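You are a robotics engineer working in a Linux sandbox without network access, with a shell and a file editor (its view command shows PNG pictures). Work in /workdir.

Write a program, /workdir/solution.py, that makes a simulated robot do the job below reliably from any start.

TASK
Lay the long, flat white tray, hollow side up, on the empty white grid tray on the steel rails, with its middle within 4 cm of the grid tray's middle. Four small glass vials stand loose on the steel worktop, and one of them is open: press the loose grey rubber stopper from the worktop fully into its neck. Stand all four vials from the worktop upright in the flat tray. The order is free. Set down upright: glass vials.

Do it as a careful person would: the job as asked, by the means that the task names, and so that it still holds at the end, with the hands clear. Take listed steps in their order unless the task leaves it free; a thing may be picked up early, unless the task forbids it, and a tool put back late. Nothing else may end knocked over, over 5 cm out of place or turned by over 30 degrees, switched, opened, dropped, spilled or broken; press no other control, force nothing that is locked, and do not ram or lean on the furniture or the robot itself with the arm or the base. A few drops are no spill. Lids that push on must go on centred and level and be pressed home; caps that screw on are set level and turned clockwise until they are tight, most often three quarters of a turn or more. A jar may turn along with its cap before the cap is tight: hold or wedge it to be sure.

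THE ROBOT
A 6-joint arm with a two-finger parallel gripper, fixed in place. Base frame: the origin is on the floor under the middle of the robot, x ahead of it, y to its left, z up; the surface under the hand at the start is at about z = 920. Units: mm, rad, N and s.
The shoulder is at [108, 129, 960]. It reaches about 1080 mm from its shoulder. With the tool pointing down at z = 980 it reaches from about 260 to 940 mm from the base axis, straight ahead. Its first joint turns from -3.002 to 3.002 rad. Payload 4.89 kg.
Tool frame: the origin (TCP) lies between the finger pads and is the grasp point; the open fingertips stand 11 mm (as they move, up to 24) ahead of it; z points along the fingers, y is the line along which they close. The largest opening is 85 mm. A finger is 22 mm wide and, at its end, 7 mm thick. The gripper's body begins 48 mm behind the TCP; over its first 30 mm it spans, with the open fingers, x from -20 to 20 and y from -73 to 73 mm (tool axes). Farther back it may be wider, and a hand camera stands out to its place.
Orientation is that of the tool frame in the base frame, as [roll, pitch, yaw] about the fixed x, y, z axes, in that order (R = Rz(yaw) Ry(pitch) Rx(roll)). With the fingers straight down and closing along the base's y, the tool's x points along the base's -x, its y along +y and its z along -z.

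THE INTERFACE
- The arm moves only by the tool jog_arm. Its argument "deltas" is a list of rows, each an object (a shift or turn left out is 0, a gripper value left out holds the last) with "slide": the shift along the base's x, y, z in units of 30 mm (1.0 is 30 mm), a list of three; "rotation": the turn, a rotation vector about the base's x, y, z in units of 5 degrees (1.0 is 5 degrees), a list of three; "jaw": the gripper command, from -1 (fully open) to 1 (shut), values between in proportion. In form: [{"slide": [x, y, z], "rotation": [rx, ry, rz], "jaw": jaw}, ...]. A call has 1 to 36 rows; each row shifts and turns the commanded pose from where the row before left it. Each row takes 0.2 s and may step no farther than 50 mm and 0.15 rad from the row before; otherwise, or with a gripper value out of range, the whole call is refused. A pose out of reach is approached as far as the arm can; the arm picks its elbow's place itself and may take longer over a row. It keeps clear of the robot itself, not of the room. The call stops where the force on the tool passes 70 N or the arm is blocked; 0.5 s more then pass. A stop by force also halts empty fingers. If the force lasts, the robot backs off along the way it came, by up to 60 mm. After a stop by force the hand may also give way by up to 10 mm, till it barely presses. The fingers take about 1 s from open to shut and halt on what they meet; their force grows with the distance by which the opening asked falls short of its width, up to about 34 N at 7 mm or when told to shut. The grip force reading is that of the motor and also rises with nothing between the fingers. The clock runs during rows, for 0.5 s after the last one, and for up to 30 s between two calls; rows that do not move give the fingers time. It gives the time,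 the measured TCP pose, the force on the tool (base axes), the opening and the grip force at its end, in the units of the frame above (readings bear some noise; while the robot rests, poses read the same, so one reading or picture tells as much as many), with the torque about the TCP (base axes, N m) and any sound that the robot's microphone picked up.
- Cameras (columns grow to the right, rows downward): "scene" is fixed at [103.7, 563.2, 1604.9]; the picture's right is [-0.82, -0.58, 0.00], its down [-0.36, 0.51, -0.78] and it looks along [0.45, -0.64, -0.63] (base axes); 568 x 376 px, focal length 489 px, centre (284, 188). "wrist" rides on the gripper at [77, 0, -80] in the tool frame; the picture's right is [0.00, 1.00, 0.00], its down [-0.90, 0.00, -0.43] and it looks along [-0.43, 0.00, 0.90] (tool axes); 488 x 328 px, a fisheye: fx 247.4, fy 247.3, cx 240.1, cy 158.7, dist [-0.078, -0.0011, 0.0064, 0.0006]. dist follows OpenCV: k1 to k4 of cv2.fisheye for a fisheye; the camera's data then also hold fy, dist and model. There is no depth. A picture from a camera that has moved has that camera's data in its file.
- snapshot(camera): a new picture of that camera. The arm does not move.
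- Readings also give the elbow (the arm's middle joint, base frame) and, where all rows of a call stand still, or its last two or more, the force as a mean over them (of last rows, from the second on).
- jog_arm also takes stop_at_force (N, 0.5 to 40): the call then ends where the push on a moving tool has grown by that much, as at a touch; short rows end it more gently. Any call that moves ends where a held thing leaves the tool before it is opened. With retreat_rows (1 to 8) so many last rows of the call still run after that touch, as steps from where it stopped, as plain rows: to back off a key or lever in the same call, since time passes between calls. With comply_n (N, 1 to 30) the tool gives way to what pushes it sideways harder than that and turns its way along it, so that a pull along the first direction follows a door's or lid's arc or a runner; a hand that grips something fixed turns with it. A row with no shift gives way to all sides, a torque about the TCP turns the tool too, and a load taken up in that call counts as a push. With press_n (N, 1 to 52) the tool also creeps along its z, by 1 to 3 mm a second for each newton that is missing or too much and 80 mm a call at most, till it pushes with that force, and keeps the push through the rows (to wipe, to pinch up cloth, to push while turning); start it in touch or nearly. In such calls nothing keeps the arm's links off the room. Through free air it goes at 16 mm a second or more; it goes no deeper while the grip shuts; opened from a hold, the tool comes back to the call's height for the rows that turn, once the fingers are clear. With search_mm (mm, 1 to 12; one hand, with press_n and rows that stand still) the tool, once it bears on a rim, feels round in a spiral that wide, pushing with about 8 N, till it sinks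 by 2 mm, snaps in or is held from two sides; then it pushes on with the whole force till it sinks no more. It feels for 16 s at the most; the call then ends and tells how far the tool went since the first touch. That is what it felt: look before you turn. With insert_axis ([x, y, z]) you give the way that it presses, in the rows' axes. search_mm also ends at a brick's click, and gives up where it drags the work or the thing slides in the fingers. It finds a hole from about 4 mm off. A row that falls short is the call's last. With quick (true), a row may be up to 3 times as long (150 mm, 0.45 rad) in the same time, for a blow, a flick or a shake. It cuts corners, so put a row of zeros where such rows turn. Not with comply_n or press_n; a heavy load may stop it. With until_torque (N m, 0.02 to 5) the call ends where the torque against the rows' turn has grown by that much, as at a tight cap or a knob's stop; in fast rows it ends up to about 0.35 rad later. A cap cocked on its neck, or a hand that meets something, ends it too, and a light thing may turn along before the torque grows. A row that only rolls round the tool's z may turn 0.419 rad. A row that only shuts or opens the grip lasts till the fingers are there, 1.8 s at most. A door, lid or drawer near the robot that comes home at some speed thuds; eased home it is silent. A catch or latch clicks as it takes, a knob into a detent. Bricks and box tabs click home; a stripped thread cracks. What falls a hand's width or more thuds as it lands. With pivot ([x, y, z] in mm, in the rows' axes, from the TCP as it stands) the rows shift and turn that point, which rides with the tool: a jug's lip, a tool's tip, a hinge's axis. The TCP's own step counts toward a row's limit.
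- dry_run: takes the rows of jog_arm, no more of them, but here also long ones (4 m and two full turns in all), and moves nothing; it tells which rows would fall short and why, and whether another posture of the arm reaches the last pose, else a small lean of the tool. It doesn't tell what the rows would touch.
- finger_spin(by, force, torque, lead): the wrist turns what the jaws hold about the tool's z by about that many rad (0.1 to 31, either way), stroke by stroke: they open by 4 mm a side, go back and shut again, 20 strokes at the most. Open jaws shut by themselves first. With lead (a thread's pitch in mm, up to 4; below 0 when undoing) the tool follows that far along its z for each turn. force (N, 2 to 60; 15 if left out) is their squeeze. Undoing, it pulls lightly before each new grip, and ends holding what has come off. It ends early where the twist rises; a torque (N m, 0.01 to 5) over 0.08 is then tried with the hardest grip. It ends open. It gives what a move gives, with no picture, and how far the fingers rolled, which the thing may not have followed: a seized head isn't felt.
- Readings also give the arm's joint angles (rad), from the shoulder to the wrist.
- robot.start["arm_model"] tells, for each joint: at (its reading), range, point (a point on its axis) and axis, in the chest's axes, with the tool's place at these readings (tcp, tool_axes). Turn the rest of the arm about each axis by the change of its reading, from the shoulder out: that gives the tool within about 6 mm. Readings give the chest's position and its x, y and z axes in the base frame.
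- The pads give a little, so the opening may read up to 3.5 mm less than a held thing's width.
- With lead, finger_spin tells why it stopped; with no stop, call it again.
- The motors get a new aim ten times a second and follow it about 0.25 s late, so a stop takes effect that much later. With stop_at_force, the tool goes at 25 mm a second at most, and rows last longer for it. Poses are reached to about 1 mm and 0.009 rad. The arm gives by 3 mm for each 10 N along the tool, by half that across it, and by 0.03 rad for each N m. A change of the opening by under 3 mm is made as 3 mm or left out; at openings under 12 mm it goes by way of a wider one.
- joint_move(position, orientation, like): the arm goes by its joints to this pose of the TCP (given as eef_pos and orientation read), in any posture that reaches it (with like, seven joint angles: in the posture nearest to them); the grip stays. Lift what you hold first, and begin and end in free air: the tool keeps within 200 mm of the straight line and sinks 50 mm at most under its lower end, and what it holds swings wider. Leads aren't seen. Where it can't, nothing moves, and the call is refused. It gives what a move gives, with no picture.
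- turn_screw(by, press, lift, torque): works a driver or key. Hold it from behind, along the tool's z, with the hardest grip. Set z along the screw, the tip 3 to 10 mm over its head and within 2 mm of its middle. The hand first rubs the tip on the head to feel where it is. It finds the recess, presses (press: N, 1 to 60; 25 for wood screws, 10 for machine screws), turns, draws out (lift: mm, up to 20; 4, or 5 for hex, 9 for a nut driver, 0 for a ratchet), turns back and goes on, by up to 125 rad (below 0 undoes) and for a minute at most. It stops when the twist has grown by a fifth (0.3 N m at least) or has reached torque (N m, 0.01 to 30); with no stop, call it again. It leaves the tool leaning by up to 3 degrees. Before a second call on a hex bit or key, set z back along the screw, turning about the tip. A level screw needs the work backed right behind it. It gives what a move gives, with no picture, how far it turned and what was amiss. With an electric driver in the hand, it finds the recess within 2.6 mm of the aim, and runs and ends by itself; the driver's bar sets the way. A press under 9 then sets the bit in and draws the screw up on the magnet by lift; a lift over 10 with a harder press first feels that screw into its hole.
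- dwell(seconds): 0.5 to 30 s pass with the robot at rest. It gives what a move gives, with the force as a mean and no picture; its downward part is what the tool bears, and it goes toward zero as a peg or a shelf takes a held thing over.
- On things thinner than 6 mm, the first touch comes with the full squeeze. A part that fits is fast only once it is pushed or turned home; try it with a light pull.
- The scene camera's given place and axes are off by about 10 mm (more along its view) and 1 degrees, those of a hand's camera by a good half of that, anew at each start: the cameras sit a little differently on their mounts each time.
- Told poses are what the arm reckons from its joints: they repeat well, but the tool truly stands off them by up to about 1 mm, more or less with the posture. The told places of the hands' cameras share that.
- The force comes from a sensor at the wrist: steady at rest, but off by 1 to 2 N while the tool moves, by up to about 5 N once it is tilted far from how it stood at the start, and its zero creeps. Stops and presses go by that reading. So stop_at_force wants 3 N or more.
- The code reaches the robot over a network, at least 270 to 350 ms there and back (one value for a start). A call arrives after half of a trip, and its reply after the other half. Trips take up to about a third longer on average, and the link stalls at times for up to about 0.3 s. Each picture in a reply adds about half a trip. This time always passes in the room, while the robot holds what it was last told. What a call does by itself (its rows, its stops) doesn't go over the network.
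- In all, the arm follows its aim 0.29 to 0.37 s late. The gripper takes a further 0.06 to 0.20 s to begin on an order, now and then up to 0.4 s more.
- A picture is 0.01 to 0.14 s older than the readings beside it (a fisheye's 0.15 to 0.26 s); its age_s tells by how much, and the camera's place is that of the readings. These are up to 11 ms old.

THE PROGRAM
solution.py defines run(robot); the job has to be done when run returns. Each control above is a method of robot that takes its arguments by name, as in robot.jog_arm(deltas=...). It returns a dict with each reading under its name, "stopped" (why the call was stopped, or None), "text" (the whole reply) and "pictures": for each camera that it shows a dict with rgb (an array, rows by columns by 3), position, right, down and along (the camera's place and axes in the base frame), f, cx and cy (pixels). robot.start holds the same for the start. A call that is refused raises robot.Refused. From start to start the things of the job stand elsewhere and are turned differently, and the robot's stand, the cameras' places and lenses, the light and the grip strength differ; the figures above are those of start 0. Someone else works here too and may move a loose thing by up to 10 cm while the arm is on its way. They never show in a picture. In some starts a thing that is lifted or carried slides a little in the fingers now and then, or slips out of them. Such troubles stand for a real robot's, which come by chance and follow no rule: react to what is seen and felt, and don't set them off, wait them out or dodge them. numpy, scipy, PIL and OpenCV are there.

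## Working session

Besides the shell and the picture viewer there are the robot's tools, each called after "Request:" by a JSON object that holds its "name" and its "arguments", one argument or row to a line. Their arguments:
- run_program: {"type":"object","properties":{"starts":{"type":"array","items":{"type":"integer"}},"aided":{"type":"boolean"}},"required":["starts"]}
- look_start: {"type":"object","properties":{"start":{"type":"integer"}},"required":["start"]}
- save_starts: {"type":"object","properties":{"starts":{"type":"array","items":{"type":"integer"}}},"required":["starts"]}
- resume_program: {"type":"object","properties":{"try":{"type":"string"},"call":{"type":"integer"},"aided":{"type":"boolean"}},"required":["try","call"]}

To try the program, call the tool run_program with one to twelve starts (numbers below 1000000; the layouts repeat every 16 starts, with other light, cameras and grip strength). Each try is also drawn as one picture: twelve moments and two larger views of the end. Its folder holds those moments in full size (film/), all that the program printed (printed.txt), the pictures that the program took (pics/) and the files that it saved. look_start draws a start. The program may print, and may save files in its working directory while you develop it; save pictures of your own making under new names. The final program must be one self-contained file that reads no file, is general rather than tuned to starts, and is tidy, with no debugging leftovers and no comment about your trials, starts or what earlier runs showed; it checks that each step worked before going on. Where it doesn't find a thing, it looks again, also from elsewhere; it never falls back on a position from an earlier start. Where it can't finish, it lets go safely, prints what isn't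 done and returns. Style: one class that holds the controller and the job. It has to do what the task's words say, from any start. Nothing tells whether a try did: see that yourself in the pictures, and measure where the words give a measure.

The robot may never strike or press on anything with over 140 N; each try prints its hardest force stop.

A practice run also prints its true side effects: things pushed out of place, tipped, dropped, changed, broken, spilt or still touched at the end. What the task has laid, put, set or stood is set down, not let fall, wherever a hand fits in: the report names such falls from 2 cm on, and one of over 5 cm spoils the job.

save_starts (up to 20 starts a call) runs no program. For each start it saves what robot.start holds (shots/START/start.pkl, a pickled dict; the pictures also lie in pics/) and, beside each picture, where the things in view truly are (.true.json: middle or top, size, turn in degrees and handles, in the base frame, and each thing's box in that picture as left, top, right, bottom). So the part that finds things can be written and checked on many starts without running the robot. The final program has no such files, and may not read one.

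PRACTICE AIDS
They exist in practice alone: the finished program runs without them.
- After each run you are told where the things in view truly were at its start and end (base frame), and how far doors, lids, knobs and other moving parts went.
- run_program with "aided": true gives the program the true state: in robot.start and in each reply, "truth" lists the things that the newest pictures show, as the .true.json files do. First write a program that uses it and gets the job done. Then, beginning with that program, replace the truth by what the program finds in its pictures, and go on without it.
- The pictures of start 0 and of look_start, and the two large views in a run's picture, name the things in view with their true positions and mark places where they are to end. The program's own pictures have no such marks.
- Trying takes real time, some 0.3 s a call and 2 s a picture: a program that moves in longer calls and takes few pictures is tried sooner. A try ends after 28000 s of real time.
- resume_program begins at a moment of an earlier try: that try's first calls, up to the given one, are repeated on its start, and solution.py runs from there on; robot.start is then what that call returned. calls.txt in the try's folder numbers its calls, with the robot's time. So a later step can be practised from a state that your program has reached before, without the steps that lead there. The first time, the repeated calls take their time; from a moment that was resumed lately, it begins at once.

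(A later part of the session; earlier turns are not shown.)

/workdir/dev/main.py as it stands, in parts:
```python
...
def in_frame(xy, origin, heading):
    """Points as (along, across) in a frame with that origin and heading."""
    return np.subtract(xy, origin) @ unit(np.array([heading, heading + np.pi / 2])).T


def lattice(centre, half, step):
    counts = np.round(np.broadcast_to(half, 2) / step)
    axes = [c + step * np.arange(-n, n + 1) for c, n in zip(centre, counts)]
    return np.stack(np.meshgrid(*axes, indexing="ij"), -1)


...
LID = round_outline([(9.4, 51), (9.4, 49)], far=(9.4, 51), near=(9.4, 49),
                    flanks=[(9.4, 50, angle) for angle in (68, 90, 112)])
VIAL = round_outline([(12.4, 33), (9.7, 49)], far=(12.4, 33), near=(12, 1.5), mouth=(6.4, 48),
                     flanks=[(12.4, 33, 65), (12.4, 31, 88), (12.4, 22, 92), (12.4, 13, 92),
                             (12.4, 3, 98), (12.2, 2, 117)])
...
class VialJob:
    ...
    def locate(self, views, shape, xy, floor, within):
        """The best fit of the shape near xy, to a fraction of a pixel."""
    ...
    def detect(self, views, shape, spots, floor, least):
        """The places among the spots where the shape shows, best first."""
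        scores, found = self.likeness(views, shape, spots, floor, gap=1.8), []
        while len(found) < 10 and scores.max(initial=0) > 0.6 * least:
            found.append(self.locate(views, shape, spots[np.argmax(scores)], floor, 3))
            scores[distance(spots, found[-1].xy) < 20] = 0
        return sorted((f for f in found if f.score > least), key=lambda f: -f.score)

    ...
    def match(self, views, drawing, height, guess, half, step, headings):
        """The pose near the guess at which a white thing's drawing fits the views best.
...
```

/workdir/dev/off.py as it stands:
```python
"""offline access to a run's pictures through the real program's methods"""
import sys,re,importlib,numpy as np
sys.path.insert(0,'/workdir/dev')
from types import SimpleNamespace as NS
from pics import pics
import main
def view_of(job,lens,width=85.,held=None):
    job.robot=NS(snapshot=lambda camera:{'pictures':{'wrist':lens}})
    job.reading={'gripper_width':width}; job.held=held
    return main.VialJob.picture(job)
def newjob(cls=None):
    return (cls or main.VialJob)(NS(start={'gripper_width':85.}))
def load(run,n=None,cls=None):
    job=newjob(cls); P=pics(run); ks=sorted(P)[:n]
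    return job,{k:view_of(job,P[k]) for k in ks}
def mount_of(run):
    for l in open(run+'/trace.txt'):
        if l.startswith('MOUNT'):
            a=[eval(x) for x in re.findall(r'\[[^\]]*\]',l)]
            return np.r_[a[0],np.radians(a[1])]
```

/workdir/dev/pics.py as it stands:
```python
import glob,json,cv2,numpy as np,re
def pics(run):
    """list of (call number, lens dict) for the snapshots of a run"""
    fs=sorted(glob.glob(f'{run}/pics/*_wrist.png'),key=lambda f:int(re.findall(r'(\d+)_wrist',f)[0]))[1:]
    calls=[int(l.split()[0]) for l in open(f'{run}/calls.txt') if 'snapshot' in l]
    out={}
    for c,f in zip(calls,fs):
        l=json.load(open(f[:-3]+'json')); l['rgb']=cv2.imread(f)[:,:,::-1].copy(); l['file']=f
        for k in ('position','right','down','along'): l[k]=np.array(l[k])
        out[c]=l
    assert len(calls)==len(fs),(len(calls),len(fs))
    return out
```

Request:
{"name": "run_program", "arguments": {
  "starts": [27,28,37,40,41,42,43,44,45,46,47,48]
}}

```text
start 27: the program ran to its end; ended at 412 s after 193 calls; force stops 0; side effects: none; picture: runs/018_start27/film.png
truly, at the start (base frame, mm): flat white tray middle [506.0, -126.0, 929.0], turned 157.0 degrees; central grid tray top top [816.0, -176.0, 948.0], turned -90.0 degrees; glass vial middle [599.0, 25.0, 944.0], turned 97.0 degrees; flat tray well top [506.0, -126.0, 925.0], turned 157.0 degrees; stoppered vial middle [550.0, -318.0, 944.0], turned -90.0 degrees; stoppered vial middle [430.0, -328.0, 944.0], turned -90.0 degrees; stoppered vial middle [530.0, 292.0, 944.0], turned -90.0 degrees; rubber stopper middle [420.0, 150.0, 925.0], turned -90.0 degrees; rubber stopper middle [530.0, 292.0, 966.0], turned -90.0 degrees
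truly, at the end (base frame, mm): flat white tray middle [816.0, -175.0, 957.0], turned 180.0 degrees; central grid tray top top [816.0, -176.0, 948.0], turned -90.0 degrees; glass vial middle [839.0, -173.0, 977.0], turned 86.0 degrees; flat tray well top [816.0, -175.0, 953.0], turned 180.0 degrees; stoppered vial middle [875.0, -173.0, 977.0], turned -30.0 degrees; stoppered vial middle [804.0, -172.0, 977.0], turned -22.0 degrees; stoppered vial middle [768.0, -173.0, 977.0], turned -163.0 degrees; rubber stopper middle [768.0, -173.0, 999.0], turned -163.0 degrees; rubber stopper middle [804.0, -172.0, 999.0], turned -22.0 degrees; rubber stopper middle [839.0, -173.0, 999.0], turned -137.0 degrees; rubber stopper middle [875.0, -173.0, 999.0], turned -30.0 degrees; central grid tray middle [816.0, -176.0, 934.0], turned -90.0 degrees
truly, parts that move: lane stop peg slides from 0 (shut) to 25 (open) mm: 0 at the start, 0 to 0 on the way, 0 at the end; digital scale tare button slides from 0 (shut) to 2 (open) mm: -0 at the start, -0 to -0 on the way, -0 at the end; doser plunger slides from 0 (shut) to 20 (open) mm: -0 at the start, -0 to -0 on the way, -0 at the end; infeed switch turns from 0 (shut) to 60 (open) degrees: 0 at the start, 0 to 0 on the way, 0 at the end; main switch turns from 0 (shut) to 60 (open) degrees: 60 at the start, 60 to 60 on the way, 60 at the end; outfeed switch turns from 0 (shut) to 60 (open) degrees: 0 at the start, 0 to 0 on the way, 0 at the end; fill button slides from 0 (shut) to 4 (open) mm: -0 at the start, -0 to -0 on the way, -0 at the end; turntable switch turns from 0 (shut) to 60 (open) degrees: 0 at the start, 0 to 0 on the way, 0 at the end
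Done.

start 28: the program ran to its end; ended at 422 s after 193 calls; force stops 0; side effects: none; picture: runs/018_start28/film.png
truly, at the start (base frame, mm): flat white tray middle [520.0, -307.0, 929.0], turned 170.0 degrees; central grid tray top top [866.0, -126.0, 948.0], turned -90.0 degrees; glass vial middle [641.0, -85.0, 944.0], turned 16.0 degrees; flat tray well top [520.0, -307.0, 925.0], turned 170.0 degrees; stoppered vial middle [600.0, -497.0, 944.0], turned -90.0 degrees; stoppered vial middle [480.0, -507.0, 944.0], turned -90.0 degrees; stoppered vial middle [580.0, 113.0, 944.0], turned -90.0 degrees; rubber stopper middle [480.0, -507.0, 966.0], turned -90.0 degrees; rubber stopper middle [600.0, -497.0, 966.0], turned -90.0 degrees; infeed switch middle [578.0, -625.0, 991.0], turned to 0.0 degrees (shut 0.0, open 60.0); outfeed switch middle [578.0, -710.0, 991.0], turned to 0.0 degrees (shut 0.0, open 60.0); main switch middle [652.0, -625.0, 991.0], turned to 60.0 degrees (shut 0.0, open 60.0); steel dish middle [430.0, -807.0, 929.0], turned -90.0 degrees; turntable switch middle [578.0, -794.0, 991.0], turned to 0.0 degrees (shut 0.0, open 60.0)
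truly, at the end (base frame, mm): flat white tray middle [867.0, -126.0, 957.0], turned 180.0 degrees; central grid tray top top [866.0, -126.0, 948.0], turned -90.0 degrees; glass vial middle [907.0, -126.0, 977.0], turned 36.0 degrees; flat tray well top [867.0, -126.0, 953.0], turned 180.0 degrees; stoppered vial middle [833.0, -125.0, 977.0], turned -10.0 degrees; stoppered vial middle [798.0, -125.0, 977.0], turned 0.0 degrees; stoppered vial middle [869.0, -125.0, 977.0], turned -111.0 degrees; rubber stopper middle [798.0, -125.0, 999.0], turned 0.0 degrees; rubber stopper middle [833.0, -125.0, 999.0], turned -10.0 degrees; rubber stopper middle [869.0, -125.0, 999.0], turned -111.0 degrees; rubber stopper middle [907.0, -126.0, 999.0], turned -136.0 degrees; central grid tray middle [866.0, -126.0, 934.0], turned -90.0 degrees
truly, parts that move: infeed switch turns from 0 (shut) to 60 (open) degrees: 0 at the start, 0 to 0 on the way, 0 at the end; outfeed switch turns from 0 (shut) to 60 (open) degrees: 0 at the start, 0 to 0 on the way, 0 at the end; main switch turns from 0 (shut) to 60 (open) degrees: 60 at the start, 60 to 60 on the way, 60 at the end; turntable switch turns from 0 (shut) to 60 (open) degrees: 0 at the start, 0 to 0 on the way, 0 at the end; lane stop peg slides from 0 (shut) to 25 (open) mm: 0 at the start, 0 to 0 on the way, 0 at the end; fill button slides from 0 (shut) to 4 (open) mm: -0 at the start, -0 to -0 on the way, -0 at the end; reset button slides from 0 (shut) to 4 (open) mm: -0 at the start, -0 to -0 on the way, -0 at the end; doser plunger slides from 0 (shut) to 20 (open) mm: -0 at the start, -0 to -0 on the way, -0 at the end
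Done.

start 37: the program ran to its end; ended at 940 s after 444 calls; force stops 0; side effects: none; picture: runs/018_start37/film.png
truly, at the start (base frame, mm): flat white tray middle [523.0, 2.0, 929.0], turned -18.0 degrees; central grid tray top top [916.0, -176.0, 948.0], turned -90.0 degrees; glass vial middle [722.0, 433.0, 944.0], turned -52.0 degrees; flat tray well top [523.0, 2.0, 925.0], turned -18.0 degrees; stoppered vial middle [650.0, -301.0, 944.0], turned -90.0 degrees; stoppered vial middle [530.0, -311.0, 944.0], turned -90.0 degrees; stoppered vial middle [630.0, 309.0, 944.0], turned -90.0 degrees; rubber stopper middle [530.0, -311.0, 966.0], turned -90.0 degrees; rubber stopper middle [650.0, -301.0, 966.0], turned -90.0 degrees; steel dish middle [480.0, -611.0, 929.0], turned -90.0 degrees
truly, at the end (base frame, mm): flat white tray middle [904.0, -174.0, 957.0], turned 0.0 degrees; central grid tray top top [917.0, -176.0, 948.0], turned -90.0 degrees; glass vial middle [723.0, 432.0, 944.0], turned -52.0 degrees; flat tray well top [904.0, -174.0, 953.0], turned 0.0 degrees; stoppered vial middle [903.0, -173.0, 977.0], turned -40.0 degrees; stoppered vial middle [866.0, -174.0, 977.0], turned -29.0 degrees; stoppered vial middle [829.0, -174.0, 977.0], turned -140.0 degrees; rubber stopper middle [723.0, 432.0, 966.0], turned -60.0 degrees; lane stop peg middle [820.0, 305.0, 928.0], slid to 0.0 (shut 0.0, open 25.0); doser plunger middle [675.0, 700.0, 1138.0], slid to -0.0 (shut 0.0, open 20.0); glass vial middle [1093.0, 393.0, 939.0], turned 24.0 degrees; glass vial middle [1093.0, 361.0, 939.0], turned 61.0 degrees; glass vial middle [1093.0, 328.0, 939.0], turned 98.0 degrees; glass vial middle [1093.0, 296.0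, 939.0], turned 135.0 degrees; glass vial middle [1093.0, 263.0, 939.0], turned 172.0 degrees; glass vial middle [1129.0, 393.0, 939.0], turned -114.0 degrees
truly, parts that move: lane stop peg slides from 0 (shut) to 25 (open) mm: 0 at the start, 0 to 0 on the way, 0 at the end; infeed switch turns from 0 (shut) to 60 (open) degrees: 0 at the start, 0 to 0 on the way, 0 at the end; outfeed switch turns from 0 (shut) to 60 (open) degrees: 0 at the start, 0 to 0 on the way, 0 at the end; fill button slides from 0 (shut) to 4 (open) mm: -0 at the start, -0 to -0 on the way, -0 at the end; turntable switch turns from 0 (shut) to 60 (open) degrees: 0 at the start, 0 to 0 on the way, 0 at the end; doser plunger slides from 0 (shut) to 20 (open) mm: -0 at the start, -0 to -0 on the way, -0 at the end; digital scale tare button slides from 0 (shut) to 2 (open) mm: -0 at the start, -0 to -0 on the way, -0 at the end; main switch turns from 0 (shut) to 60 (open) degrees: 60 at the start, 60 to 60 on the way, 60 at the end
Trouble: the flat tray slipped out of the fingers.
Trouble: the flat tray slipped out of the fingers.
Trouble: the vial isn't where it was seen.
Trouble: the vial isn't where it was seen.
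Trouble: the vial isn't where it was seen.
Trouble: the vial isn't where it was seen.
Trouble: the vial isn't where it was seen.
Trouble: the vial isn't where it was seen.
Not done: not all vials stand in the flat tray.

start 40: the program ran to its end; ended at 409 s after 189 calls; force stops 0; side effects: none; picture: runs/018_start40/film.png
truly, at the start (base frame, mm): flat white tray middle [587.0, -39.0, 929.0], turned 178.0 degrees; central grid tray top top [916.0, -76.0, 948.0], turned -90.0 degrees; glass vial middle [605.0, 301.0, 944.0], turned -173.0 degrees; flat tray well top [587.0, -39.0, 925.0], turned 178.0 degrees; stoppered vial middle [650.0, -401.0, 944.0], turned -90.0 degrees; stoppered vial middle [530.0, -411.0, 944.0], turned -90.0 degrees; stoppered vial middle [630.0, 209.0, 944.0], turned -90.0 degrees; rubber stopper middle [520.0, 250.0, 925.0], turned -90.0 degrees; rubber stopper middle [630.0, 209.0, 966.0], turned -90.0 degrees
truly, at the end (base frame, mm): flat white tray middle [915.0, -76.0, 957.0], turned 180.0 degrees; central grid tray top top [916.0, -76.0, 948.0], turned -90.0 degrees; glass vial middle [806.0, -77.0, 977.0], turned 136.0 degrees; flat tray well top [915.0, -76.0, 953.0], turned 180.0 degrees; stoppered vial middle [915.0, -77.0, 977.0], turned -21.0 degrees; stoppered vial middle [842.0, -77.0, 977.0], turned -11.0 degrees; stoppered vial middle [878.0, -78.0, 977.0], turned -125.0 degrees; rubber stopper middle [842.0, -77.0, 999.0], turned -11.0 degrees; rubber stopper middle [878.0, -78.0, 999.0], turned -125.0 degrees; rubber stopper middle [806.0, -77.0, 999.0], turned -136.0 degrees; rubber stopper middle [915.0, -77.0, 999.0], turned -21.0 degrees; central grid tray middle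 [916.0, -76.0, 934.0], turned -90.0 degrees
truly, parts that move: lane stop peg slides from 0 (shut) to 25 (open) mm: 0 at the start, 0 to 0 on the way, 0 at the end; infeed switch turns from 0 (shut) to 60 (open) degrees: 0 at the start, 0 to 0 on the way, 0 at the end; main switch turns from 0 (shut) to 60 (open) degrees: 60 at the start, 60 to 60 on the way, 60 at the end; outfeed switch turns from 0 (shut) to 60 (open) degrees: 0 at the start, 0 to 0 on the way, 0 at the end; turntable switch turns from 0 (shut) to 60 (open) degrees: 0 at the start, 0 to 0 on the way, 0 at the end; reset button slides from 0 (shut) to 4 (open) mm: -0 at the start, -0 to -0 on the way, -0 at the end; light switch turns from 0 (shut) to 60 (open) degrees: 60 at the start, 60 to 60 on the way, 60 at the end; emergency stop button slides from 0 (shut) to 8 (open) mm: 0 at the start, 0 to 0 on the way, 0 at the end
Done.

start 41: the program ran to its end; ended at 877 s after 441 calls; force stops 0; side effects: spare vial tipped; picture: runs/018_start41/film.png
truly, at the start (base frame, mm): flat white tray middle [519.0, -128.0, 929.0], turned -12.0 degrees; central grid tray top top [816.0, -76.0, 948.0], turned -90.0 degrees; glass vial middle [574.0, 26.0, 944.0], turned -150.0 degrees; flat tray well top [519.0, -128.0, 925.0], turned -12.0 degrees; stoppered vial middle [550.0, -300.0, 944.0], turned -90.0 degrees; stoppered vial middle [430.0, -310.0, 944.0], turned -90.0 degrees; stoppered vial middle [530.0, 310.0, 944.0], turned -90.0 degrees; rubber stopper middle [430.0, -310.0, 966.0], turned -90.0 degrees; rubber stopper middle [550.0, -300.0, 966.0], turned -90.0 degrees; infeed switch middle [528.0, -575.0, 991.0], turned to 0.0 degrees (shut 0.0, open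 60.0); steel dish middle [380.0, -610.0, 929.0], turned -90.0 degrees; main switch middle [602.0, -575.0, 991.0], turned to 60.0 degrees (shut 0.0, open 60.0)
truly, at the end (base frame, mm): flat white tray middle [817.0, -77.0, 957.0], turned 0.0 degrees; central grid tray top top [816.0, -76.0, 948.0], turned -90.0 degrees; glass vial middle [928.0, -73.0, 964.0], turned 60.0 degrees; flat tray well top [817.0, -77.0, 953.0], turned 0.0 degrees; stoppered vial middle [839.0, -77.0, 977.0], turned -31.0 degrees; stoppered vial middle [803.0, -77.0, 977.0], turned -23.0 degrees; stoppered vial middle [875.0, -77.0, 977.0], turned -151.0 degrees; main switch middle [602.0, -575.0, 991.0], turned to 60.0 degrees (shut 0.0, open 60.0); infeed switch middle [528.0, -575.0, 991.0], turned to 0.0 degrees (shut 0.0, open 60.0); fill button middle [602.0, -660.0, 988.0], slid to -0.0 (shut 0.0, open 4.0); outfeed switch middle [528.0, -660.0, 991.0], turned to 0.0 degrees (shut 0.0, open 60.0); reset button middle [602.0, -744.0, 988.0], slid to -0.0 (shut 0.0, open 4.0); turntable switch middle [528.0, -744.0, 991.0], turned to 0.0 degrees (shut 0.0, open 60.0); emergency stop button middle [602.0, -829.0, 1008.0], slid to 0.0 (shut 0.0, open 8.0); steel dish middle [380.0, -610.0, 929.0], turned -90.0 degrees; light switch middle [528.0, -829.0, 991.0], turned to 60.0 degrees (shut 0.0, open 60.0)
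truly, parts that move: infeed switch turns from 0 (shut) to 60 (open) degrees: 0 at the start, 0 to 0 on the way, 0 at the end; main switch turns from 0 (shut) to 60 (open) degrees: 60 at the start, 60 to 60 on the way, 60 at the end; lane stop peg slides from 0 (shut) to 25 (open) mm: 0 at the start, 0 to 0 on the way, 0 at the end; outfeed switch turns from 0 (shut) to 60 (open) degrees: 0 at the start, 0 to 0 on the way, 0 at the end; turntable switch turns from 0 (shut) to 60 (open) degrees: 0 at the start, 0 to 0 on the way, 0 at the end; light switch turns from 0 (shut) to 60 (open) degrees: 60 at the start, 60 to 60 on the way, 60 at the end; emergency stop button slides from 0 (shut) to 8 (open) mm: 0 at the start, 0 to 0 on the way, 0 at the end; fill button slides from 0 (shut) to 4 (open) mm: -0 at the start, -0 to -0 on the way, -0 at the end
Trouble: a vial isn't standing in the tray.
Trouble: a vial isn't standing in the tray.
Trouble: no stoppered vial was found.
Trouble: no stoppered vial was found.
Trouble: no stoppered vial was found.
Trouble: no stoppered vial was found.
Not done: not all vials stand in the flat tray.

start 42: the program ran to its end; ended at 404 s after 190 calls; force stops 0; side effects: none; picture: runs/018_start42/film.png
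truly, at the start (base frame, mm): flat white tray middle [457.0, -163.0, 929.0], turned 170.0 degrees; central grid tray top top [816.0, -176.0, 948.0], turned -90.0 degrees; glass vial middle [503.0, 213.0, 944.0], turned 115.0 degrees; flat tray well top [457.0, -163.0, 925.0], turned 170.0 degrees; stoppered vial middle [550.0, -285.0, 944.0], turned -90.0 degrees; stoppered vial middle [430.0, -295.0, 944.0], turned -90.0 degrees; stoppered vial middle [530.0, 325.0, 944.0], turned -90.0 degrees; rubber stopper middle [550.0, -285.0, 966.0], turned -90.0 degrees; rubber stopper middle [430.0, -295.0, 966.0], turned -90.0 degrees; central grid tray middle [816.0, -176.0, 934.0], turned -90.0 degrees; rubber stopper middle [420.0, 150.0, 925.0], turned -90.0 degrees
truly, at the end (base frame, mm): flat white tray middle [817.0, -177.0, 957.0], turned 180.0 degrees; central grid tray top top [816.0, -176.0, 948.0], turned -90.0 degrees; glass vial middle [801.0, -176.0, 977.0], turned 65.0 degrees; flat tray well top [817.0, -177.0, 953.0], turned 180.0 degrees; stoppered vial middle [874.0, -176.0, 977.0], turned -30.0 degrees; stoppered vial middle [837.0, -177.0, 977.0], turned -21.0 degrees; stoppered vial middle [766.0, -176.0, 977.0], turned -151.0 degrees; rubber stopper middle [766.0, -176.0, 999.0], turned -151.0 degrees; rubber stopper middle [801.0, -176.0, 999.0], turned -131.0 degrees; rubber stopper middle [837.0, -177.0, 999.0], turned -21.0 degrees; rubber stopper middle [874.0, -176.0, 999.0], turned -30.0 degrees; central grid tray middle [816.0, -176.0, 934.0], turned -90.0 degrees
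truly, parts that move: lane stop peg slides from 0 (shut) to 25 (open) mm: 0 at the start, 0 to 0 on the way, 0 at the end; infeed switch turns from 0 (shut) to 60 (open) degrees: 0 at the start, 0 to 0 on the way, 0 at the end; main switch turns from 0 (shut) to 60 (open) degrees: 60 at the start, 60 to 60 on the way, 60 at the end; outfeed switch turns from 0 (shut) to 60 (open) degrees: 0 at the start, 0 to 0 on the way, 0 at the end; turntable switch turns from 0 (shut) to 60 (open) degrees: 0 at the start, 0 to 0 on the way, 0 at the end; fill button slides from 0 (shut) to 4 (open) mm: -0 at the start, -0 to -0 on the way, -0 at the end; reset button slides from 0 (shut) to 4 (open) mm: -0 at the start, -0 to -0 on the way, -0 at the end; doser plunger slides from 0 (shut) to 20 (open) mm: -0 at the start, -0 to -0 on the way, -0 at the end
Done.

start 43: the program ran to its end; ended at 436 s after 200 calls; force stops 0; side effects: none; picture: runs/018_start43/film.png
truly, at the start (base frame, mm): flat white tray middle [506.0, -126.0, 929.0], turned 157.0 degrees; central grid tray top top [816.0, -176.0, 948.0], turned -90.0 degrees; glass vial middle [599.0, 25.0, 944.0], turned 97.0 degrees; flat tray well top [506.0, -126.0, 925.0], turned 157.0 degrees; stoppered vial middle [550.0, -318.0, 944.0], turned -90.0 degrees; stoppered vial middle [430.0, -328.0, 944.0], turned -90.0 degrees; stoppered vial middle [530.0, 292.0, 944.0], turned -90.0 degrees; rubber stopper middle [550.0, -318.0, 966.0], turned -90.0 degrees; rubber stopper middle [430.0, -328.0, 966.0], turned -90.0 degrees; central grid tray middle [816.0, -176.0, 934.0], turned -90.0 degrees; rubber stopper middle [420.0, 150.0, 925.0], turned -90.0 degrees
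truly, at the end (base frame, mm): flat white tray middle [817.0, -180.0, 957.0], turned -180.0 degrees; central grid tray top top [816.0, -176.0, 948.0], turned -90.0 degrees; glass vial middle [839.0, -179.0, 977.0], turned 98.0 degrees; flat tray well top [817.0, -180.0, 953.0], turned -180.0 degrees; stoppered vial middle [875.0, -179.0, 977.0], turned -29.0 degrees; stoppered vial middle [802.0, -180.0, 977.0], turned -22.0 degrees; stoppered vial middle [766.0, -180.0, 977.0], turned -150.0 degrees; rubber stopper middle [766.0, -180.0, 999.0], turned -150.0 degrees; rubber stopper middle [802.0, -180.0, 999.0], turned -22.0 degrees; rubber stopper middle [839.0, -179.0, 999.0], turned -135.0 degrees; rubber stopper middle [875.0, -179.0, 999.0], turned -29.0 degrees; central grid tray middle [816.0, -176.0, 934.0], turned -90.0 degrees
truly, parts that move: lane stop peg slides from 0 (shut) to 25 (open) mm: 0 at the start, 0 to 0 on the way, 0 at the end; infeed switch turns from 0 (shut) to 60 (open) degrees: 0 at the start, 0 to 0 on the way, 0 at the end; main switch turns from 0 (shut) to 60 (open) degrees: 60 at the start, 60 to 60 on the way, 60 at the end; outfeed switch turns from 0 (shut) to 60 (open) degrees: 0 at the start, 0 to 0 on the way, 0 at the end; fill button slides from 0 (shut) to 4 (open) mm: -0 at the start, -0 to -0 on the way, -0 at the end; turntable switch turns from 0 (shut) to 60 (open) degrees: 0 at the start, 0 to 0 on the way, 0 at the end; reset button slides from 0 (shut) to 4 (open) mm: -0 at the start, -0 to -0 on the way, -0 at the end; doser plunger slides from 0 (shut) to 20 (open) mm: -0 at the start, -0 to -0 on the way, -0 at the end
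Trouble: the flat tray slipped out of the fingers.
Done.

start 44: the program ran to its end; ended at 348 s after 171 calls; force stops 0; side effects: none; picture: runs/018_start44/film.png
truly, at the start (base frame, mm): flat white tray middle [520.0, -307.0, 929.0], turned 170.0 degrees; central grid tray top top [866.0, -126.0, 948.0], turned -90.0 degrees; glass vial middle [641.0, -85.0, 944.0], turned 16.0 degrees; flat tray well top [520.0, -307.0, 925.0], turned 170.0 degrees; stoppered vial middle [600.0, -497.0, 944.0], turned -90.0 degrees; stoppered vial middle [480.0, -507.0, 944.0], turned -90.0 degrees; stoppered vial middle [580.0, 113.0, 944.0], turned -90.0 degrees; rubber stopper middle [480.0, -507.0, 966.0], turned -90.0 degrees; rubber stopper middle [600.0, -497.0, 966.0], turned -90.0 degrees; infeed switch middle [578.0, -625.0, 991.0], turned to 0.0 degrees (shut 0.0, open 60.0); main switch middle [652.0, -625.0, 991.0], turned to 60.0 degrees (shut 0.0, open 60.0); rubber stopper middle [580.0, 113.0, 966.0], turned -90.0 degrees
truly, at the end (base frame, mm): flat white tray middle [806.0, -119.0, 957.0], turned 172.0 degrees; central grid tray top top [869.0, -126.0, 948.0], turned -90.0 degrees; glass vial middle [892.0, -125.0, 977.0], turned 41.0 degrees; flat tray well top [806.0, -119.0, 953.0], turned 172.0 degrees; stoppered vial middle [600.0, -497.0, 944.0], turned -90.0 degrees; stoppered vial middle [480.0, -507.0, 944.0], turned -90.0 degrees; stoppered vial middle [867.0, -126.0, 977.0], turned -113.0 degrees; rubber stopper middle [867.0, -126.0, 999.0], turned -113.0 degrees; rubber stopper middle [892.0, -125.0, 999.0], turned -130.0 degrees; central grid tray middle [869.0, -126.0, 934.0], turned -90.0 degrees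; rubber stopper middle [600.0, -497.0, 966.0], turned -90.0 degrees
truly, parts that move: infeed switch turns from 0 (shut) to 60 (open) degrees: 0 at the start, 0 to 0 on the way, 0 at the end; main switch turns from 0 (shut) to 60 (open) degrees: 60 at the start, 60 to 60 on the way, 60 at the end; lane stop peg slides from 0 (shut) to 25 (open) mm: 0 at the start, 0 to 0 on the way, 0 at the end; outfeed switch turns from 0 (shut) to 60 (open) degrees: 0 at the start, 0 to 0 on the way, 0 at the end; fill button slides from 0 (shut) to 4 (open) mm: -0 at the start, -0 to -0 on the way, -0 at the end; turntable switch turns from 0 (shut) to 60 (open) degrees: 0 at the start, 0 to 0 on the way, 0 at the end; reset button slides from 0 (shut) to 4 (open) mm: -0 at the start, -0 to -0 on the way, -0 at the end; doser plunger slides from 0 (shut) to 20 (open) mm: -0 at the start, -0 to -0 on the way, -0 at the end
Trouble: the flat tray isn't in the middle of the grid tray.
Trouble: the flat tray isn't in the middle of the grid tray.
Trouble: the flat tray isn't in the middle of the grid tray.
Trouble: the flat tray isn't in the middle of the grid tray.
Trouble: the flat tray isn't in the middle of the grid tray.
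Trouble: the flat tray isn't in the middle of the grid tray.
Not done: not all vials stand in the flat tray.

start 45: the program ran to its end; ended at 407 s after 180 calls; force stops 0; side effects: none; picture: runs/018_start45/film.png
truly, at the start (base frame, mm): flat white tray middle [475.0, -21.0, 929.0], turned -174.0 degrees; central grid tray top top [816.0, -126.0, 948.0], turned -90.0 degrees; glass vial middle [523.0, 223.0, 944.0], turned 39.0 degrees; flat tray well top [475.0, -21.0, 925.0], turned -174.0 degrees; stoppered vial middle [550.0, -207.0, 944.0], turned -90.0 degrees; stoppered vial middle [430.0, -217.0, 944.0], turned -90.0 degrees; stoppered vial middle [530.0, 403.0, 944.0], turned -90.0 degrees; rubber stopper middle [530.0, 403.0, 966.0], turned -90.0 degrees; rubber stopper middle [420.0, 200.0, 925.0], turned -90.0 degrees
truly, at the end (base frame, mm): flat white tray middle [814.0, -127.0, 957.0], turned 180.0 degrees; central grid tray top top [816.0, -126.0, 948.0], turned -90.0 degrees; glass vial middle [800.0, -127.0, 977.0], turned -12.0 degrees; flat tray well top [814.0, -127.0, 953.0], turned 180.0 degrees; stoppered vial middle [871.0, -128.0, 977.0], turned -51.0 degrees; stoppered vial middle [834.0, -128.0, 977.0], turned -40.0 degrees; stoppered vial middle [765.0, -127.0, 977.0], turned -158.0 degrees; rubber stopper middle [765.0, -127.0, 999.0], turned -158.0 degrees; rubber stopper middle [800.0, -127.0, 999.0], turned -135.0 degrees; rubber stopper middle [834.0, -128.0, 999.0], turned -40.0 degrees; rubber stopper middle [871.0, -128.0, 999.0], turned -51.0 degrees; central grid tray middle [816.0, -126.0, 934.0], turned -90.0 degrees
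truly, parts that move: lane stop peg slides from 0 (shut) to 25 (open) mm: 0 at the start, 0 to 0 on the way, 0 at the end; doser plunger slides from 0 (shut) to 20 (open) mm: -0 at the start, -0 to -0 on the way, -0 at the end; infeed switch turns from 0 (shut) to 60 (open) degrees: 0 at the start, 0 to 0 on the way, 0 at the end; main switch turns from 0 (shut) to 60 (open) degrees: 60 at the start, 60 to 60 on the way, 60 at the end; outfeed switch turns from 0 (shut) to 60 (open) degrees: 0 at the start, 0 to 0 on the way, 0 at the end; fill button slides from 0 (shut) to 4 (open) mm: -0 at the start, -0 to -0 on the way, -0 at the end; turntable switch turns from 0 (shut) to 60 (open) degrees: 0 at the start, 0 to 0 on the way, 0 at the end; reset button slides from 0 (shut) to 4 (open) mm: -0 at the start, -0 to -0 on the way, -0 at the end
Done.

start 46: the program ran to its end; ended at 493 s after 224 calls; force stops 0; side effects: none; picture: runs/018_start46/film.png
truly, at the start (base frame, mm): flat white tray middle [490.0, -117.0, 929.0], turned 174.0 degrees; central grid tray top top [866.0, -126.0, 948.0], turned -90.0 degrees; glass vial middle [400.0, 28.0, 944.0], turned -112.0 degrees; flat tray well top [490.0, -117.0, 925.0], turned 174.0 degrees; stoppered vial middle [600.0, -471.0, 944.0], turned -90.0 degrees; stoppered vial middle [480.0, -481.0, 944.0], turned -90.0 degrees; stoppered vial middle [580.0, 139.0, 944.0], turned -90.0 degrees; rubber stopper middle [580.0, 139.0, 966.0], turned -90.0 degrees; central grid tray middle [866.0, -126.0, 934.0], turned -90.0 degrees; rubber stopper middle [600.0, -471.0, 966.0], turned -90.0 degrees; rubber stopper middle [480.0, -481.0, 966.0], turned -90.0 degrees; rubber stopper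 middle [470.0, 200.0, 925.0], turned -90.0 degrees
truly, at the end (base frame, mm): flat white tray middle [865.0, -126.0, 957.0], turned -180.0 degrees; central grid tray top top [866.0, -126.0, 948.0], turned -90.0 degrees; glass vial middle [832.0, -126.0, 977.0], turned -123.0 degrees; flat tray well top [865.0, -126.0, 953.0], turned -180.0 degrees; stoppered vial middle [868.0, -126.0, 977.0], turned -11.0 degrees; stoppered vial middle [797.0, -126.0, 977.0], turned 0.0 degrees; stoppered vial middle [905.0, -125.0, 977.0], turned -119.0 degrees; rubber stopper middle [797.0, -126.0, 999.0], turned 0.0 degrees; rubber stopper middle [832.0, -126.0, 999.0], turned -135.0 degrees; rubber stopper middle [868.0, -126.0, 999.0], turned -11.0 degrees; rubber stopper middle [905.0, -125.0, 999.0], turned -119.0 degrees; central grid tray middle [866.0, -126.0, 934.0], turned -90.0 degrees
truly, parts that move: lane stop peg slides from 0 (shut) to 25 (open) mm: 0 at the start, 0 to 0 on the way, 0 at the end; infeed switch turns from 0 (shut) to 60 (open) degrees: 0 at the start, 0 to 0 on the way, 0 at the end; main switch turns from 0 (shut) to 60 (open) degrees: 60 at the start, 60 to 60 on the way, 60 at the end; outfeed switch turns from 0 (shut) to 60 (open) degrees: 0 at the start, 0 to 0 on the way, 0 at the end; fill button slides from 0 (shut) to 4 (open) mm: -0 at the start, -0 to -0 on the way, -0 at the end; turntable switch turns from 0 (shut) to 60 (open) degrees: 0 at the start, 0 to 0 on the way, 0 at the end; reset button slides from 0 (shut) to 4 (open) mm: -0 at the start, -0 to -0 on the way, -0 at the end; doser plunger slides from 0 (shut) to 20 (open) mm: -0 at the start, -0 to -0 on the way, -0 at the end
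Trouble: the fingers missed the flat tray.
Done.

start 47: the program ran to its end; ended at 476 s after 222 calls; force stops 0; side effects: none; picture: runs/018_start47/film.png
truly, at the start (base frame, mm): flat white tray middle [630.0, 62.0, 929.0], turned -99.0 degrees; central grid tray top top [866.0, -126.0, 948.0], turned -90.0 degrees; glass vial middle [470.0, 251.0, 944.0], turned 173.0 degrees; flat tray well top [630.0, 62.0, 925.0], turned -99.0 degrees; stoppered vial middle [600.0, -204.0, 944.0], turned -90.0 degrees; stoppered vial middle [480.0, -214.0, 944.0], turned -90.0 degrees; stoppered vial middle [580.0, 406.0, 944.0], turned -90.0 degrees; rubber stopper middle [480.0, -214.0, 966.0], turned -90.0 degrees; rubber stopper middle [600.0, -204.0, 966.0], turned -90.0 degrees; steel dish middle [430.0, -514.0, 929.0], turned -90.0 degrees; infeed switch middle [578.0, -625.0, 991.0], turned to 0.0 degrees (shut 0.0, open 60.0)
truly, at the end (base frame, mm): flat white tray middle [866.0, -126.0, 957.0], turned -180.0 degrees; central grid tray top top [866.0, -126.0, 948.0], turned -90.0 degrees; glass vial middle [832.0, -126.0, 977.0], turned 114.0 degrees; flat tray well top [866.0, -126.0, 953.0], turned -180.0 degrees; stoppered vial middle [905.0, -125.0, 977.0], turned -59.0 degrees; stoppered vial middle [870.0, -127.0, 977.0], turned -28.0 degrees; stoppered vial middle [795.0, -126.0, 977.0], turned -157.0 degrees; rubber stopper middle [795.0, -126.0, 999.0], turned -157.0 degrees; rubber stopper middle [832.0, -126.0, 999.0], turned -153.0 degrees; rubber stopper middle [870.0, -127.0, 999.0], turned -28.0 degrees; rubber stopper middle [905.0, -125.0, 999.0], turned -59.0 degrees; central grid tray middle [866.0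, -126.0, 934.0], turned -90.0 degrees
truly, parts that move: infeed switch turns from 0 (shut) to 60 (open) degrees: 0 at the start, 0 to 0 on the way, 0 at the end; lane stop peg slides from 0 (shut) to 25 (open) mm: 0 at the start, 0 to 0 on the way, 0 at the end; outfeed switch turns from 0 (shut) to 60 (open) degrees: 0 at the start, 0 to 0 on the way, 0 at the end; fill button slides from 0 (shut) to 4 (open) mm: -0 at the start, -0 to -0 on the way, -0 at the end; turntable switch turns from 0 (shut) to 60 (open) degrees: 0 at the start, 0 to 0 on the way, 0 at the end; reset button slides from 0 (shut) to 4 (open) mm: -0 at the start, -0 to -0 on the way, -0 at the end; main switch turns from 0 (shut) to 60 (open) degrees: 60 at the start, 60 to 60 on the way, 60 at the end; doser plunger slides from 0 (shut) to 20 (open) mm: -0 at the start, -0 to -0 on the way, -0 at the end
Done.

start 48: the program ran to its end; ended at 416 s after 201 calls; force stops 0; side effects: none; picture: runs/018_start48/film.png
truly, at the start (base frame, mm): flat white tray middle [516.0, -172.0, 929.0], turned 141.0 degrees; central grid tray top top [866.0, -126.0, 948.0], turned -90.0 degrees; glass vial middle [528.0, 304.0, 944.0], turned -124.0 degrees; flat tray well top [516.0, -172.0, 925.0], turned 141.0 degrees; stoppered vial middle [600.0, -341.0, 944.0], turned -90.0 degrees; stoppered vial middle [480.0, -351.0, 944.0], turned -90.0 degrees; stoppered vial middle [580.0, 269.0, 944.0], turned -90.0 degrees; rubber stopper middle [470.0, 200.0, 925.0], turned -90.0 degrees; rubber stopper middle [580.0, 269.0, 966.0], turned -90.0 degrees; rubber stopper middle [600.0, -341.0, 966.0], turned -90.0 degrees; rubber stopper middle [480.0, -351.0, 966.0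], turned -90.0 degrees; central grid tray middle [866.0, -126.0, 934.0], turned -90.0 degrees
truly, at the end (base frame, mm): flat white tray middle [866.0, -126.0, 957.0], turned -180.0 degrees; central grid tray top top [867.0, -126.0, 948.0], turned -90.0 degrees; glass vial middle [795.0, -125.0, 977.0], turned 160.0 degrees; flat tray well top [866.0, -126.0, 953.0], turned -180.0 degrees; stoppered vial middle [906.0, -126.0, 977.0], turned -29.0 degrees; stoppered vial middle [869.0, -125.0, 977.0], turned -23.0 degrees; stoppered vial middle [832.0, -125.0, 977.0], turned -101.0 degrees; rubber stopper middle [795.0, -125.0, 999.0], turned 159.0 degrees; rubber stopper middle [832.0, -125.0, 999.0], turned -101.0 degrees; rubber stopper middle [869.0, -125.0, 999.0], turned -23.0 degrees; rubber stopper middle [906.0, -126.0, 999.0], turned -29.0 degrees; central grid tray middle [867.0, -126.0, 934.0], turned -90.0 degrees
truly, parts that move: lane stop peg slides from 0 (shut) to 25 (open) mm: 0 at the start, 0 to 0 on the way, 0 at the end; infeed switch turns from 0 (shut) to 60 (open) degrees: 0 at the start, 0 to 0 on the way, 0 at the end; main switch turns from 0 (shut) to 60 (open) degrees: 60 at the start, 60 to 60 on the way, 60 at the end; outfeed switch turns from 0 (shut) to 60 (open) degrees: 0 at the start, 0 to 0 on the way, 0 at the end; fill button slides from 0 (shut) to 4 (open) mm: -0 at the start, -0 to -0 on the way, -0 at the end; turntable switch turns from 0 (shut) to 60 (open) degrees: 0 at the start, 0 to 0 on the way, 0 at the end; reset button slides from 0 (shut) to 4 (open) mm: -0 at the start, -0 to -0 on the way, -0 at the end; doser plunger slides from 0 (shut) to 20 (open) mm: -0 at the start, -0 to -0 on the way, -0 at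 the end
Done.
```

```bash
cd /workdir
grep -nE "^(PRINT|find_tray -> \{|free_slot|vials_in_tray|set_down|grip)" runs/018_start44/trace.txt | cut -c1-200 | head -20; grep -A14 "^free_slot" runs/018_start44/trace.txt >/dev/null; n=$(grep -n "^grip" runs/018_start44/trace.txt | tail -1 | cut -d: -f1); sed -n "$n,+10p" runs/018_start44/trace.txt | cut -c1-150; echo; grep -nE "^(PRINT|free_slot|vials_in_tray)" runs/018_start41/trace.txt | cut -c1-260 | head -16
```

```text
42:find_tray -> {xy=[522.0, -307.0] floor=920.00 slope=0.00 heading=-0.17 score=0.23}
68:grip -> None
115:find_tray -> {xy=[521.0, -307.0] floor=920.00 slope=0.00 heading=-0.17 score=0.31}
123:grip -> None
134:set_down -> None
142:find_tray -> {xy=[866.0, -126.0] floor=947.60 slope=0.00 heading=0.00 score=0.32}
149:find_tray -> {xy=[866.0, -126.0] floor=947.60 slope=0.00 heading=0.00 score=0.34}
150:vials_in_tray -> []
151:free_slot -> [905.88, -126.0]
163:grip -> None
171:set_down -> None
178:find_tray -> {xy=[866.0, -126.0] floor=947.60 slope=0.00 heading=0.00 score=0.30}
179:vials_in_tray -> [{xy=[904.65, -126.15] floor=952.60 score=0.67}]
180:free_slot -> [867.88, -126.0]
192:grip -> None
200:set_down -> None
207:find_tray -> {xy=[807.0, -119.0] floor=947.60 slope=0.00 heading=-0.14 score=0.30}
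208:PRINT Trouble: the flat tray isn't in the middle of the grid tray.
215:find_tray -> {xy=[807.0, -119.0] floor=947.60 slope=0.00 heading=-0.14 score=0.32}
216:PRINT Trouble: the flat tray isn't in the middle of the grid tray.
grip -> None
pick_vial -> None
  #141 t287 [579.8, 113.1, 1022.1] att[20.0, 0.0, -0.0] F[0.1, 0.0, -0.6] M[-0.01, 0.03, 0.0] w22.0 g21.8   
  #142 t291 [868.3, -126.8, 1022.2] att[-0.0, -0.0, -0.0] F[-0.1, 0.4, -0.3] M[-0.06, 0.01, 0.01] w22.0 g22.1   
  #143 t295 [868.5, -125.5, 989.9] att[-0.0, 0.0, -0.0] F[0.1, 0.2, 0.8] M[0.01, 0.02, 0.01] w22.0 g22.3 {'stop_at_force': 4.0} stopped in row 14: the
  #144 t297 [868.5, -125.5, 989.9] att[0.0, 0.0, -0.0] F[0.2, 0.3, 0.4] M[-0.03, 0.02, 0.0] w22.0 g22.3 {'stop_at_force': 4.0} stopped in row 4: the f
  #145 t298 [868.5, -125.5, 990.0] att[0.0, 0.0, -0.0] F[0.4, 0.0, -0.5] M[0.01, 0.07, 0.0] w41.0 g0.0   
  #146 t300 [868.5, -125.0, 1049.1] att[0.0, 0.0, 0.0] F[0.0, 0.0, -0.5] M[0.02, 0.01, -0.01] w41.0 g0.0   
set_down -> None
  #147 t302 [868.4, -125.0, 1049.1] att[0.0, 0.0, 0.0] F[0.3, -0.1, -0.4] M[0.03, 0.05, -0.01] w85.3 g0.0   
  #148 t304 [808.6, -126.3, 1119.9] att[-0.0, 0.0, 0.0] F[0.5, -0.2, -0.6] M[0.05, 0.09, -0.01] w85.3 g0.0   

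144:vials_in_tray -> []
145:free_slot -> [875.0, -77.5]
173:vials_in_tray -> [{xy=[875.0, -77.45] floor=953.50 score=0.59}]
174:free_slot -> [839.0, -76.17]
211:vials_in_tray -> [{xy=[839.6, -76.7] floor=953.50 score=0.71} {xy=[876.2, -77.9] floor=953.50 score=0.48}]
212:free_slot -> [803.0, -76.87]
249:vials_in_tray -> [{xy=[804.7, -77.15] floor=953.50 score=0.75} {xy=[877.0, -77.75] floor=953.50 score=0.47}]
250:PRINT Trouble: a vial isn't standing in the tray.
258:vials_in_tray -> [{xy=[804.55, -76.85] floor=953.50 score=0.76} {xy=[839.0, -76.45] floor=953.50 score=0.49}]
259:free_slot -> [875.0, -77.5]
316:vials_in_tray -> [{xy=[804.75, -76.3] floor=953.50 score=0.74} {xy=[877.4, -76.6] floor=953.50 score=0.46}]
317:PRINT Trouble: a vial isn't standing in the tray.
325:vials_in_tray -> [{xy=[805.0, -77.0] floor=953.50 score=0.77} {xy=[876.75, -77.0] floor=953.50 score=0.48}]
326:free_slot -> [769.0, -76.57]
378:PRINT Trouble: no stoppered vial was found.
386:vials_in_tray -> [{xy=[804.6, -76.6] floor=953.50 score=0.76} {xy=[877.1, -76.9] floor=953.50 score=0.49} {xy=[835.7, -77.15] floor=953.50 score=0.46}]
```

View /workdir/runs/018_start44/film.png

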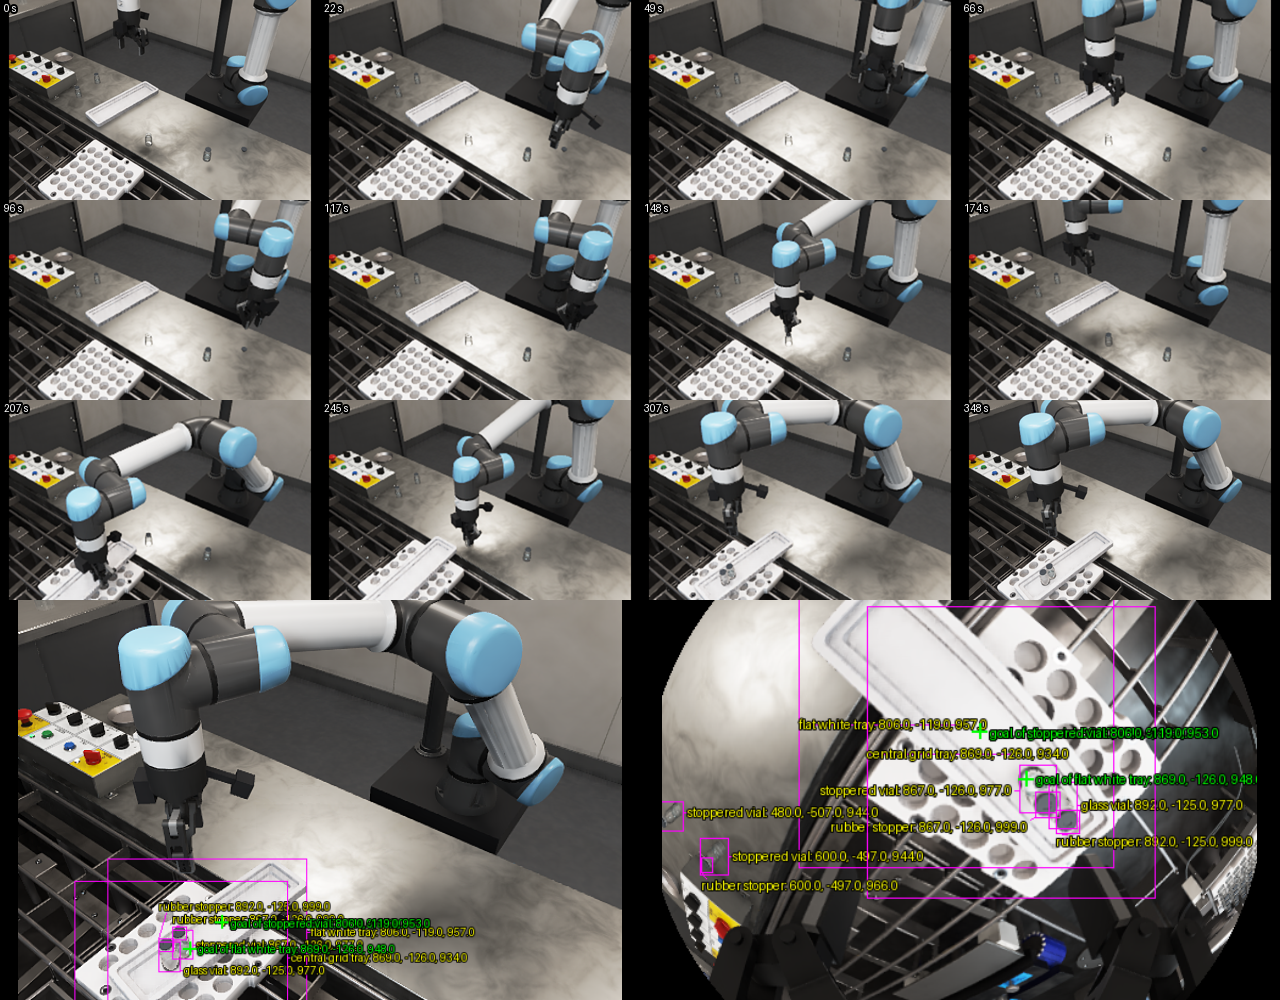

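```bash
cd /workdir
cat > dev/ev_tray.py <<'E'
import sys,glob; sys.path.insert(0,'/workdir/dev')
from off import *
from main import *
np.set_printoptions(suppress=True,precision=2,linewidth=200)
for run in sorted(sum((glob.glob(f'runs/{p}*') for p in sys.argv[1:]),[])):
    P=pics(run); L=open(run+'/trace.txt').read().split('\n'); job=newjob(); job.mount=mount_of(run); out=[]
    for i in [n for n,l in enumerate(L) if l.startswith('vials_in_tray')][:5]:
        ks=[int(re.match(r'  #(\d+)',l)[1]) for l in L[i-8:i] if l.endswith('picture')][-2:]
        t=L[i-1]; xy=np.array(eval(re.search(r'xy=(\[.*?\])',t)[1])); fl=float(re.search(r'floor=([\d.]+)',t)[1]); h=float(re.search(r'heading=([-\d.]+)',t)[1])
        views=[view_of(job,P[k]) for k in ks]
        spots=lattice(xy,140,2.0); well=(np.abs(in_frame(spots,xy,h))<(128,16)).all(-1)
        f=job.detect(views,LID,spots[well],fl+5,0.25)
        out.append(' '.join(f"{v.score*100:.0f}" for v in f))
    print(run[5:],' | '.join(out))
E
python dev/ev_tray.py 018 013_start1 013_start39
cat > /tmp/a.py <<'E'
import sys; sys.path.insert(0,'/workdir/dev')
from off import *
from main import *
np.set_printoptions(suppress=True,precision=2,linewidth=200)
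for s in (37,41):
    run=f'runs/018_start{s}'; P=pics(run); L=open(run+'/trace.txt').read().split('\n')
    job=newjob(); job.mount=mount_of(run); out=[]
    for i in [n for n,l in enumerate(L) if ' w2 ' in l]:
        j=max(n for n in range(i) if L[n].startswith('inspect ->'))
        if 'stoppered=True' not in L[j]: continue
        xy=np.array(eval(re.search(r'xy=(\[.*?\])',L[j])[1])); fl=float(re.search(r'floor=([\d.]+)',L[j])[1])
        k=int(re.match(r'  #(\d+)',L[i-1])[1]); v=view_of(job,P[k],45.)
        out.append('/'.join(f"{job.locate([v],sh,xy,fl,2).score:.2f}" for sh in (LID,VIAL)))
    print(s,*out)
E
python /tmp/a.py
```

```text
013_start10  | 57 32 | 78 57 | 84 80 58 28 | 84 82 80 58
013_start13  | 62 25 | 81 63 | 84 81 63 26 | 83 82 81 62
013_start14  | 68 26 | 83 68 | 85 83 68 | 85 85 83 68
013_start39  | 84 | 83 | 84 84 | 84 84 83
018_start27  | 59 30 | 79 59 | 82 78 58 27 | 82 78 75 59
018_start28  | 64 29 | 82 65 | 84 82 65 | 86 85 82 64
018_start37  | 83 26 | 84 83 | 86 84 83 27 | 85 85 83 26
018_start40  | 84 | 85 83 | 85 85 83 | 87 86 85 83
018_start41  | 53 30 | 73 54 25 | 83 69 53 | 83 70 54
018_start42  | 53 39 | 67 53 | 83 69 54 29 | 85 83 68 53
018_start43  | 55 38 | 73 54 | 83 73 55 | 83 83 73 54
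018_start44  | 67
018_start45  | 58 30 | 75 58 | 84 78 58 25 | 85 84 75 58
018_start46  | 67 31 | 82 67 | 85 83 67 | 86 85 83 67
018_start47  | 69 30 | 82 69 | 85 82 69 | 86 85 82 69
018_start48  | 66 | 82 66 | 85 82 65 | 84 83 82 66
37 0.72/0.41 0.72/0.55 0.72/0.71 0.36/0.57 0.33/0.55 0.34/0.56 0.28/0.54 0.32/0.55 0.33/0.57
41 0.71/0.71 0.71/0.26 0.71/0.07 0.71/0.71
```

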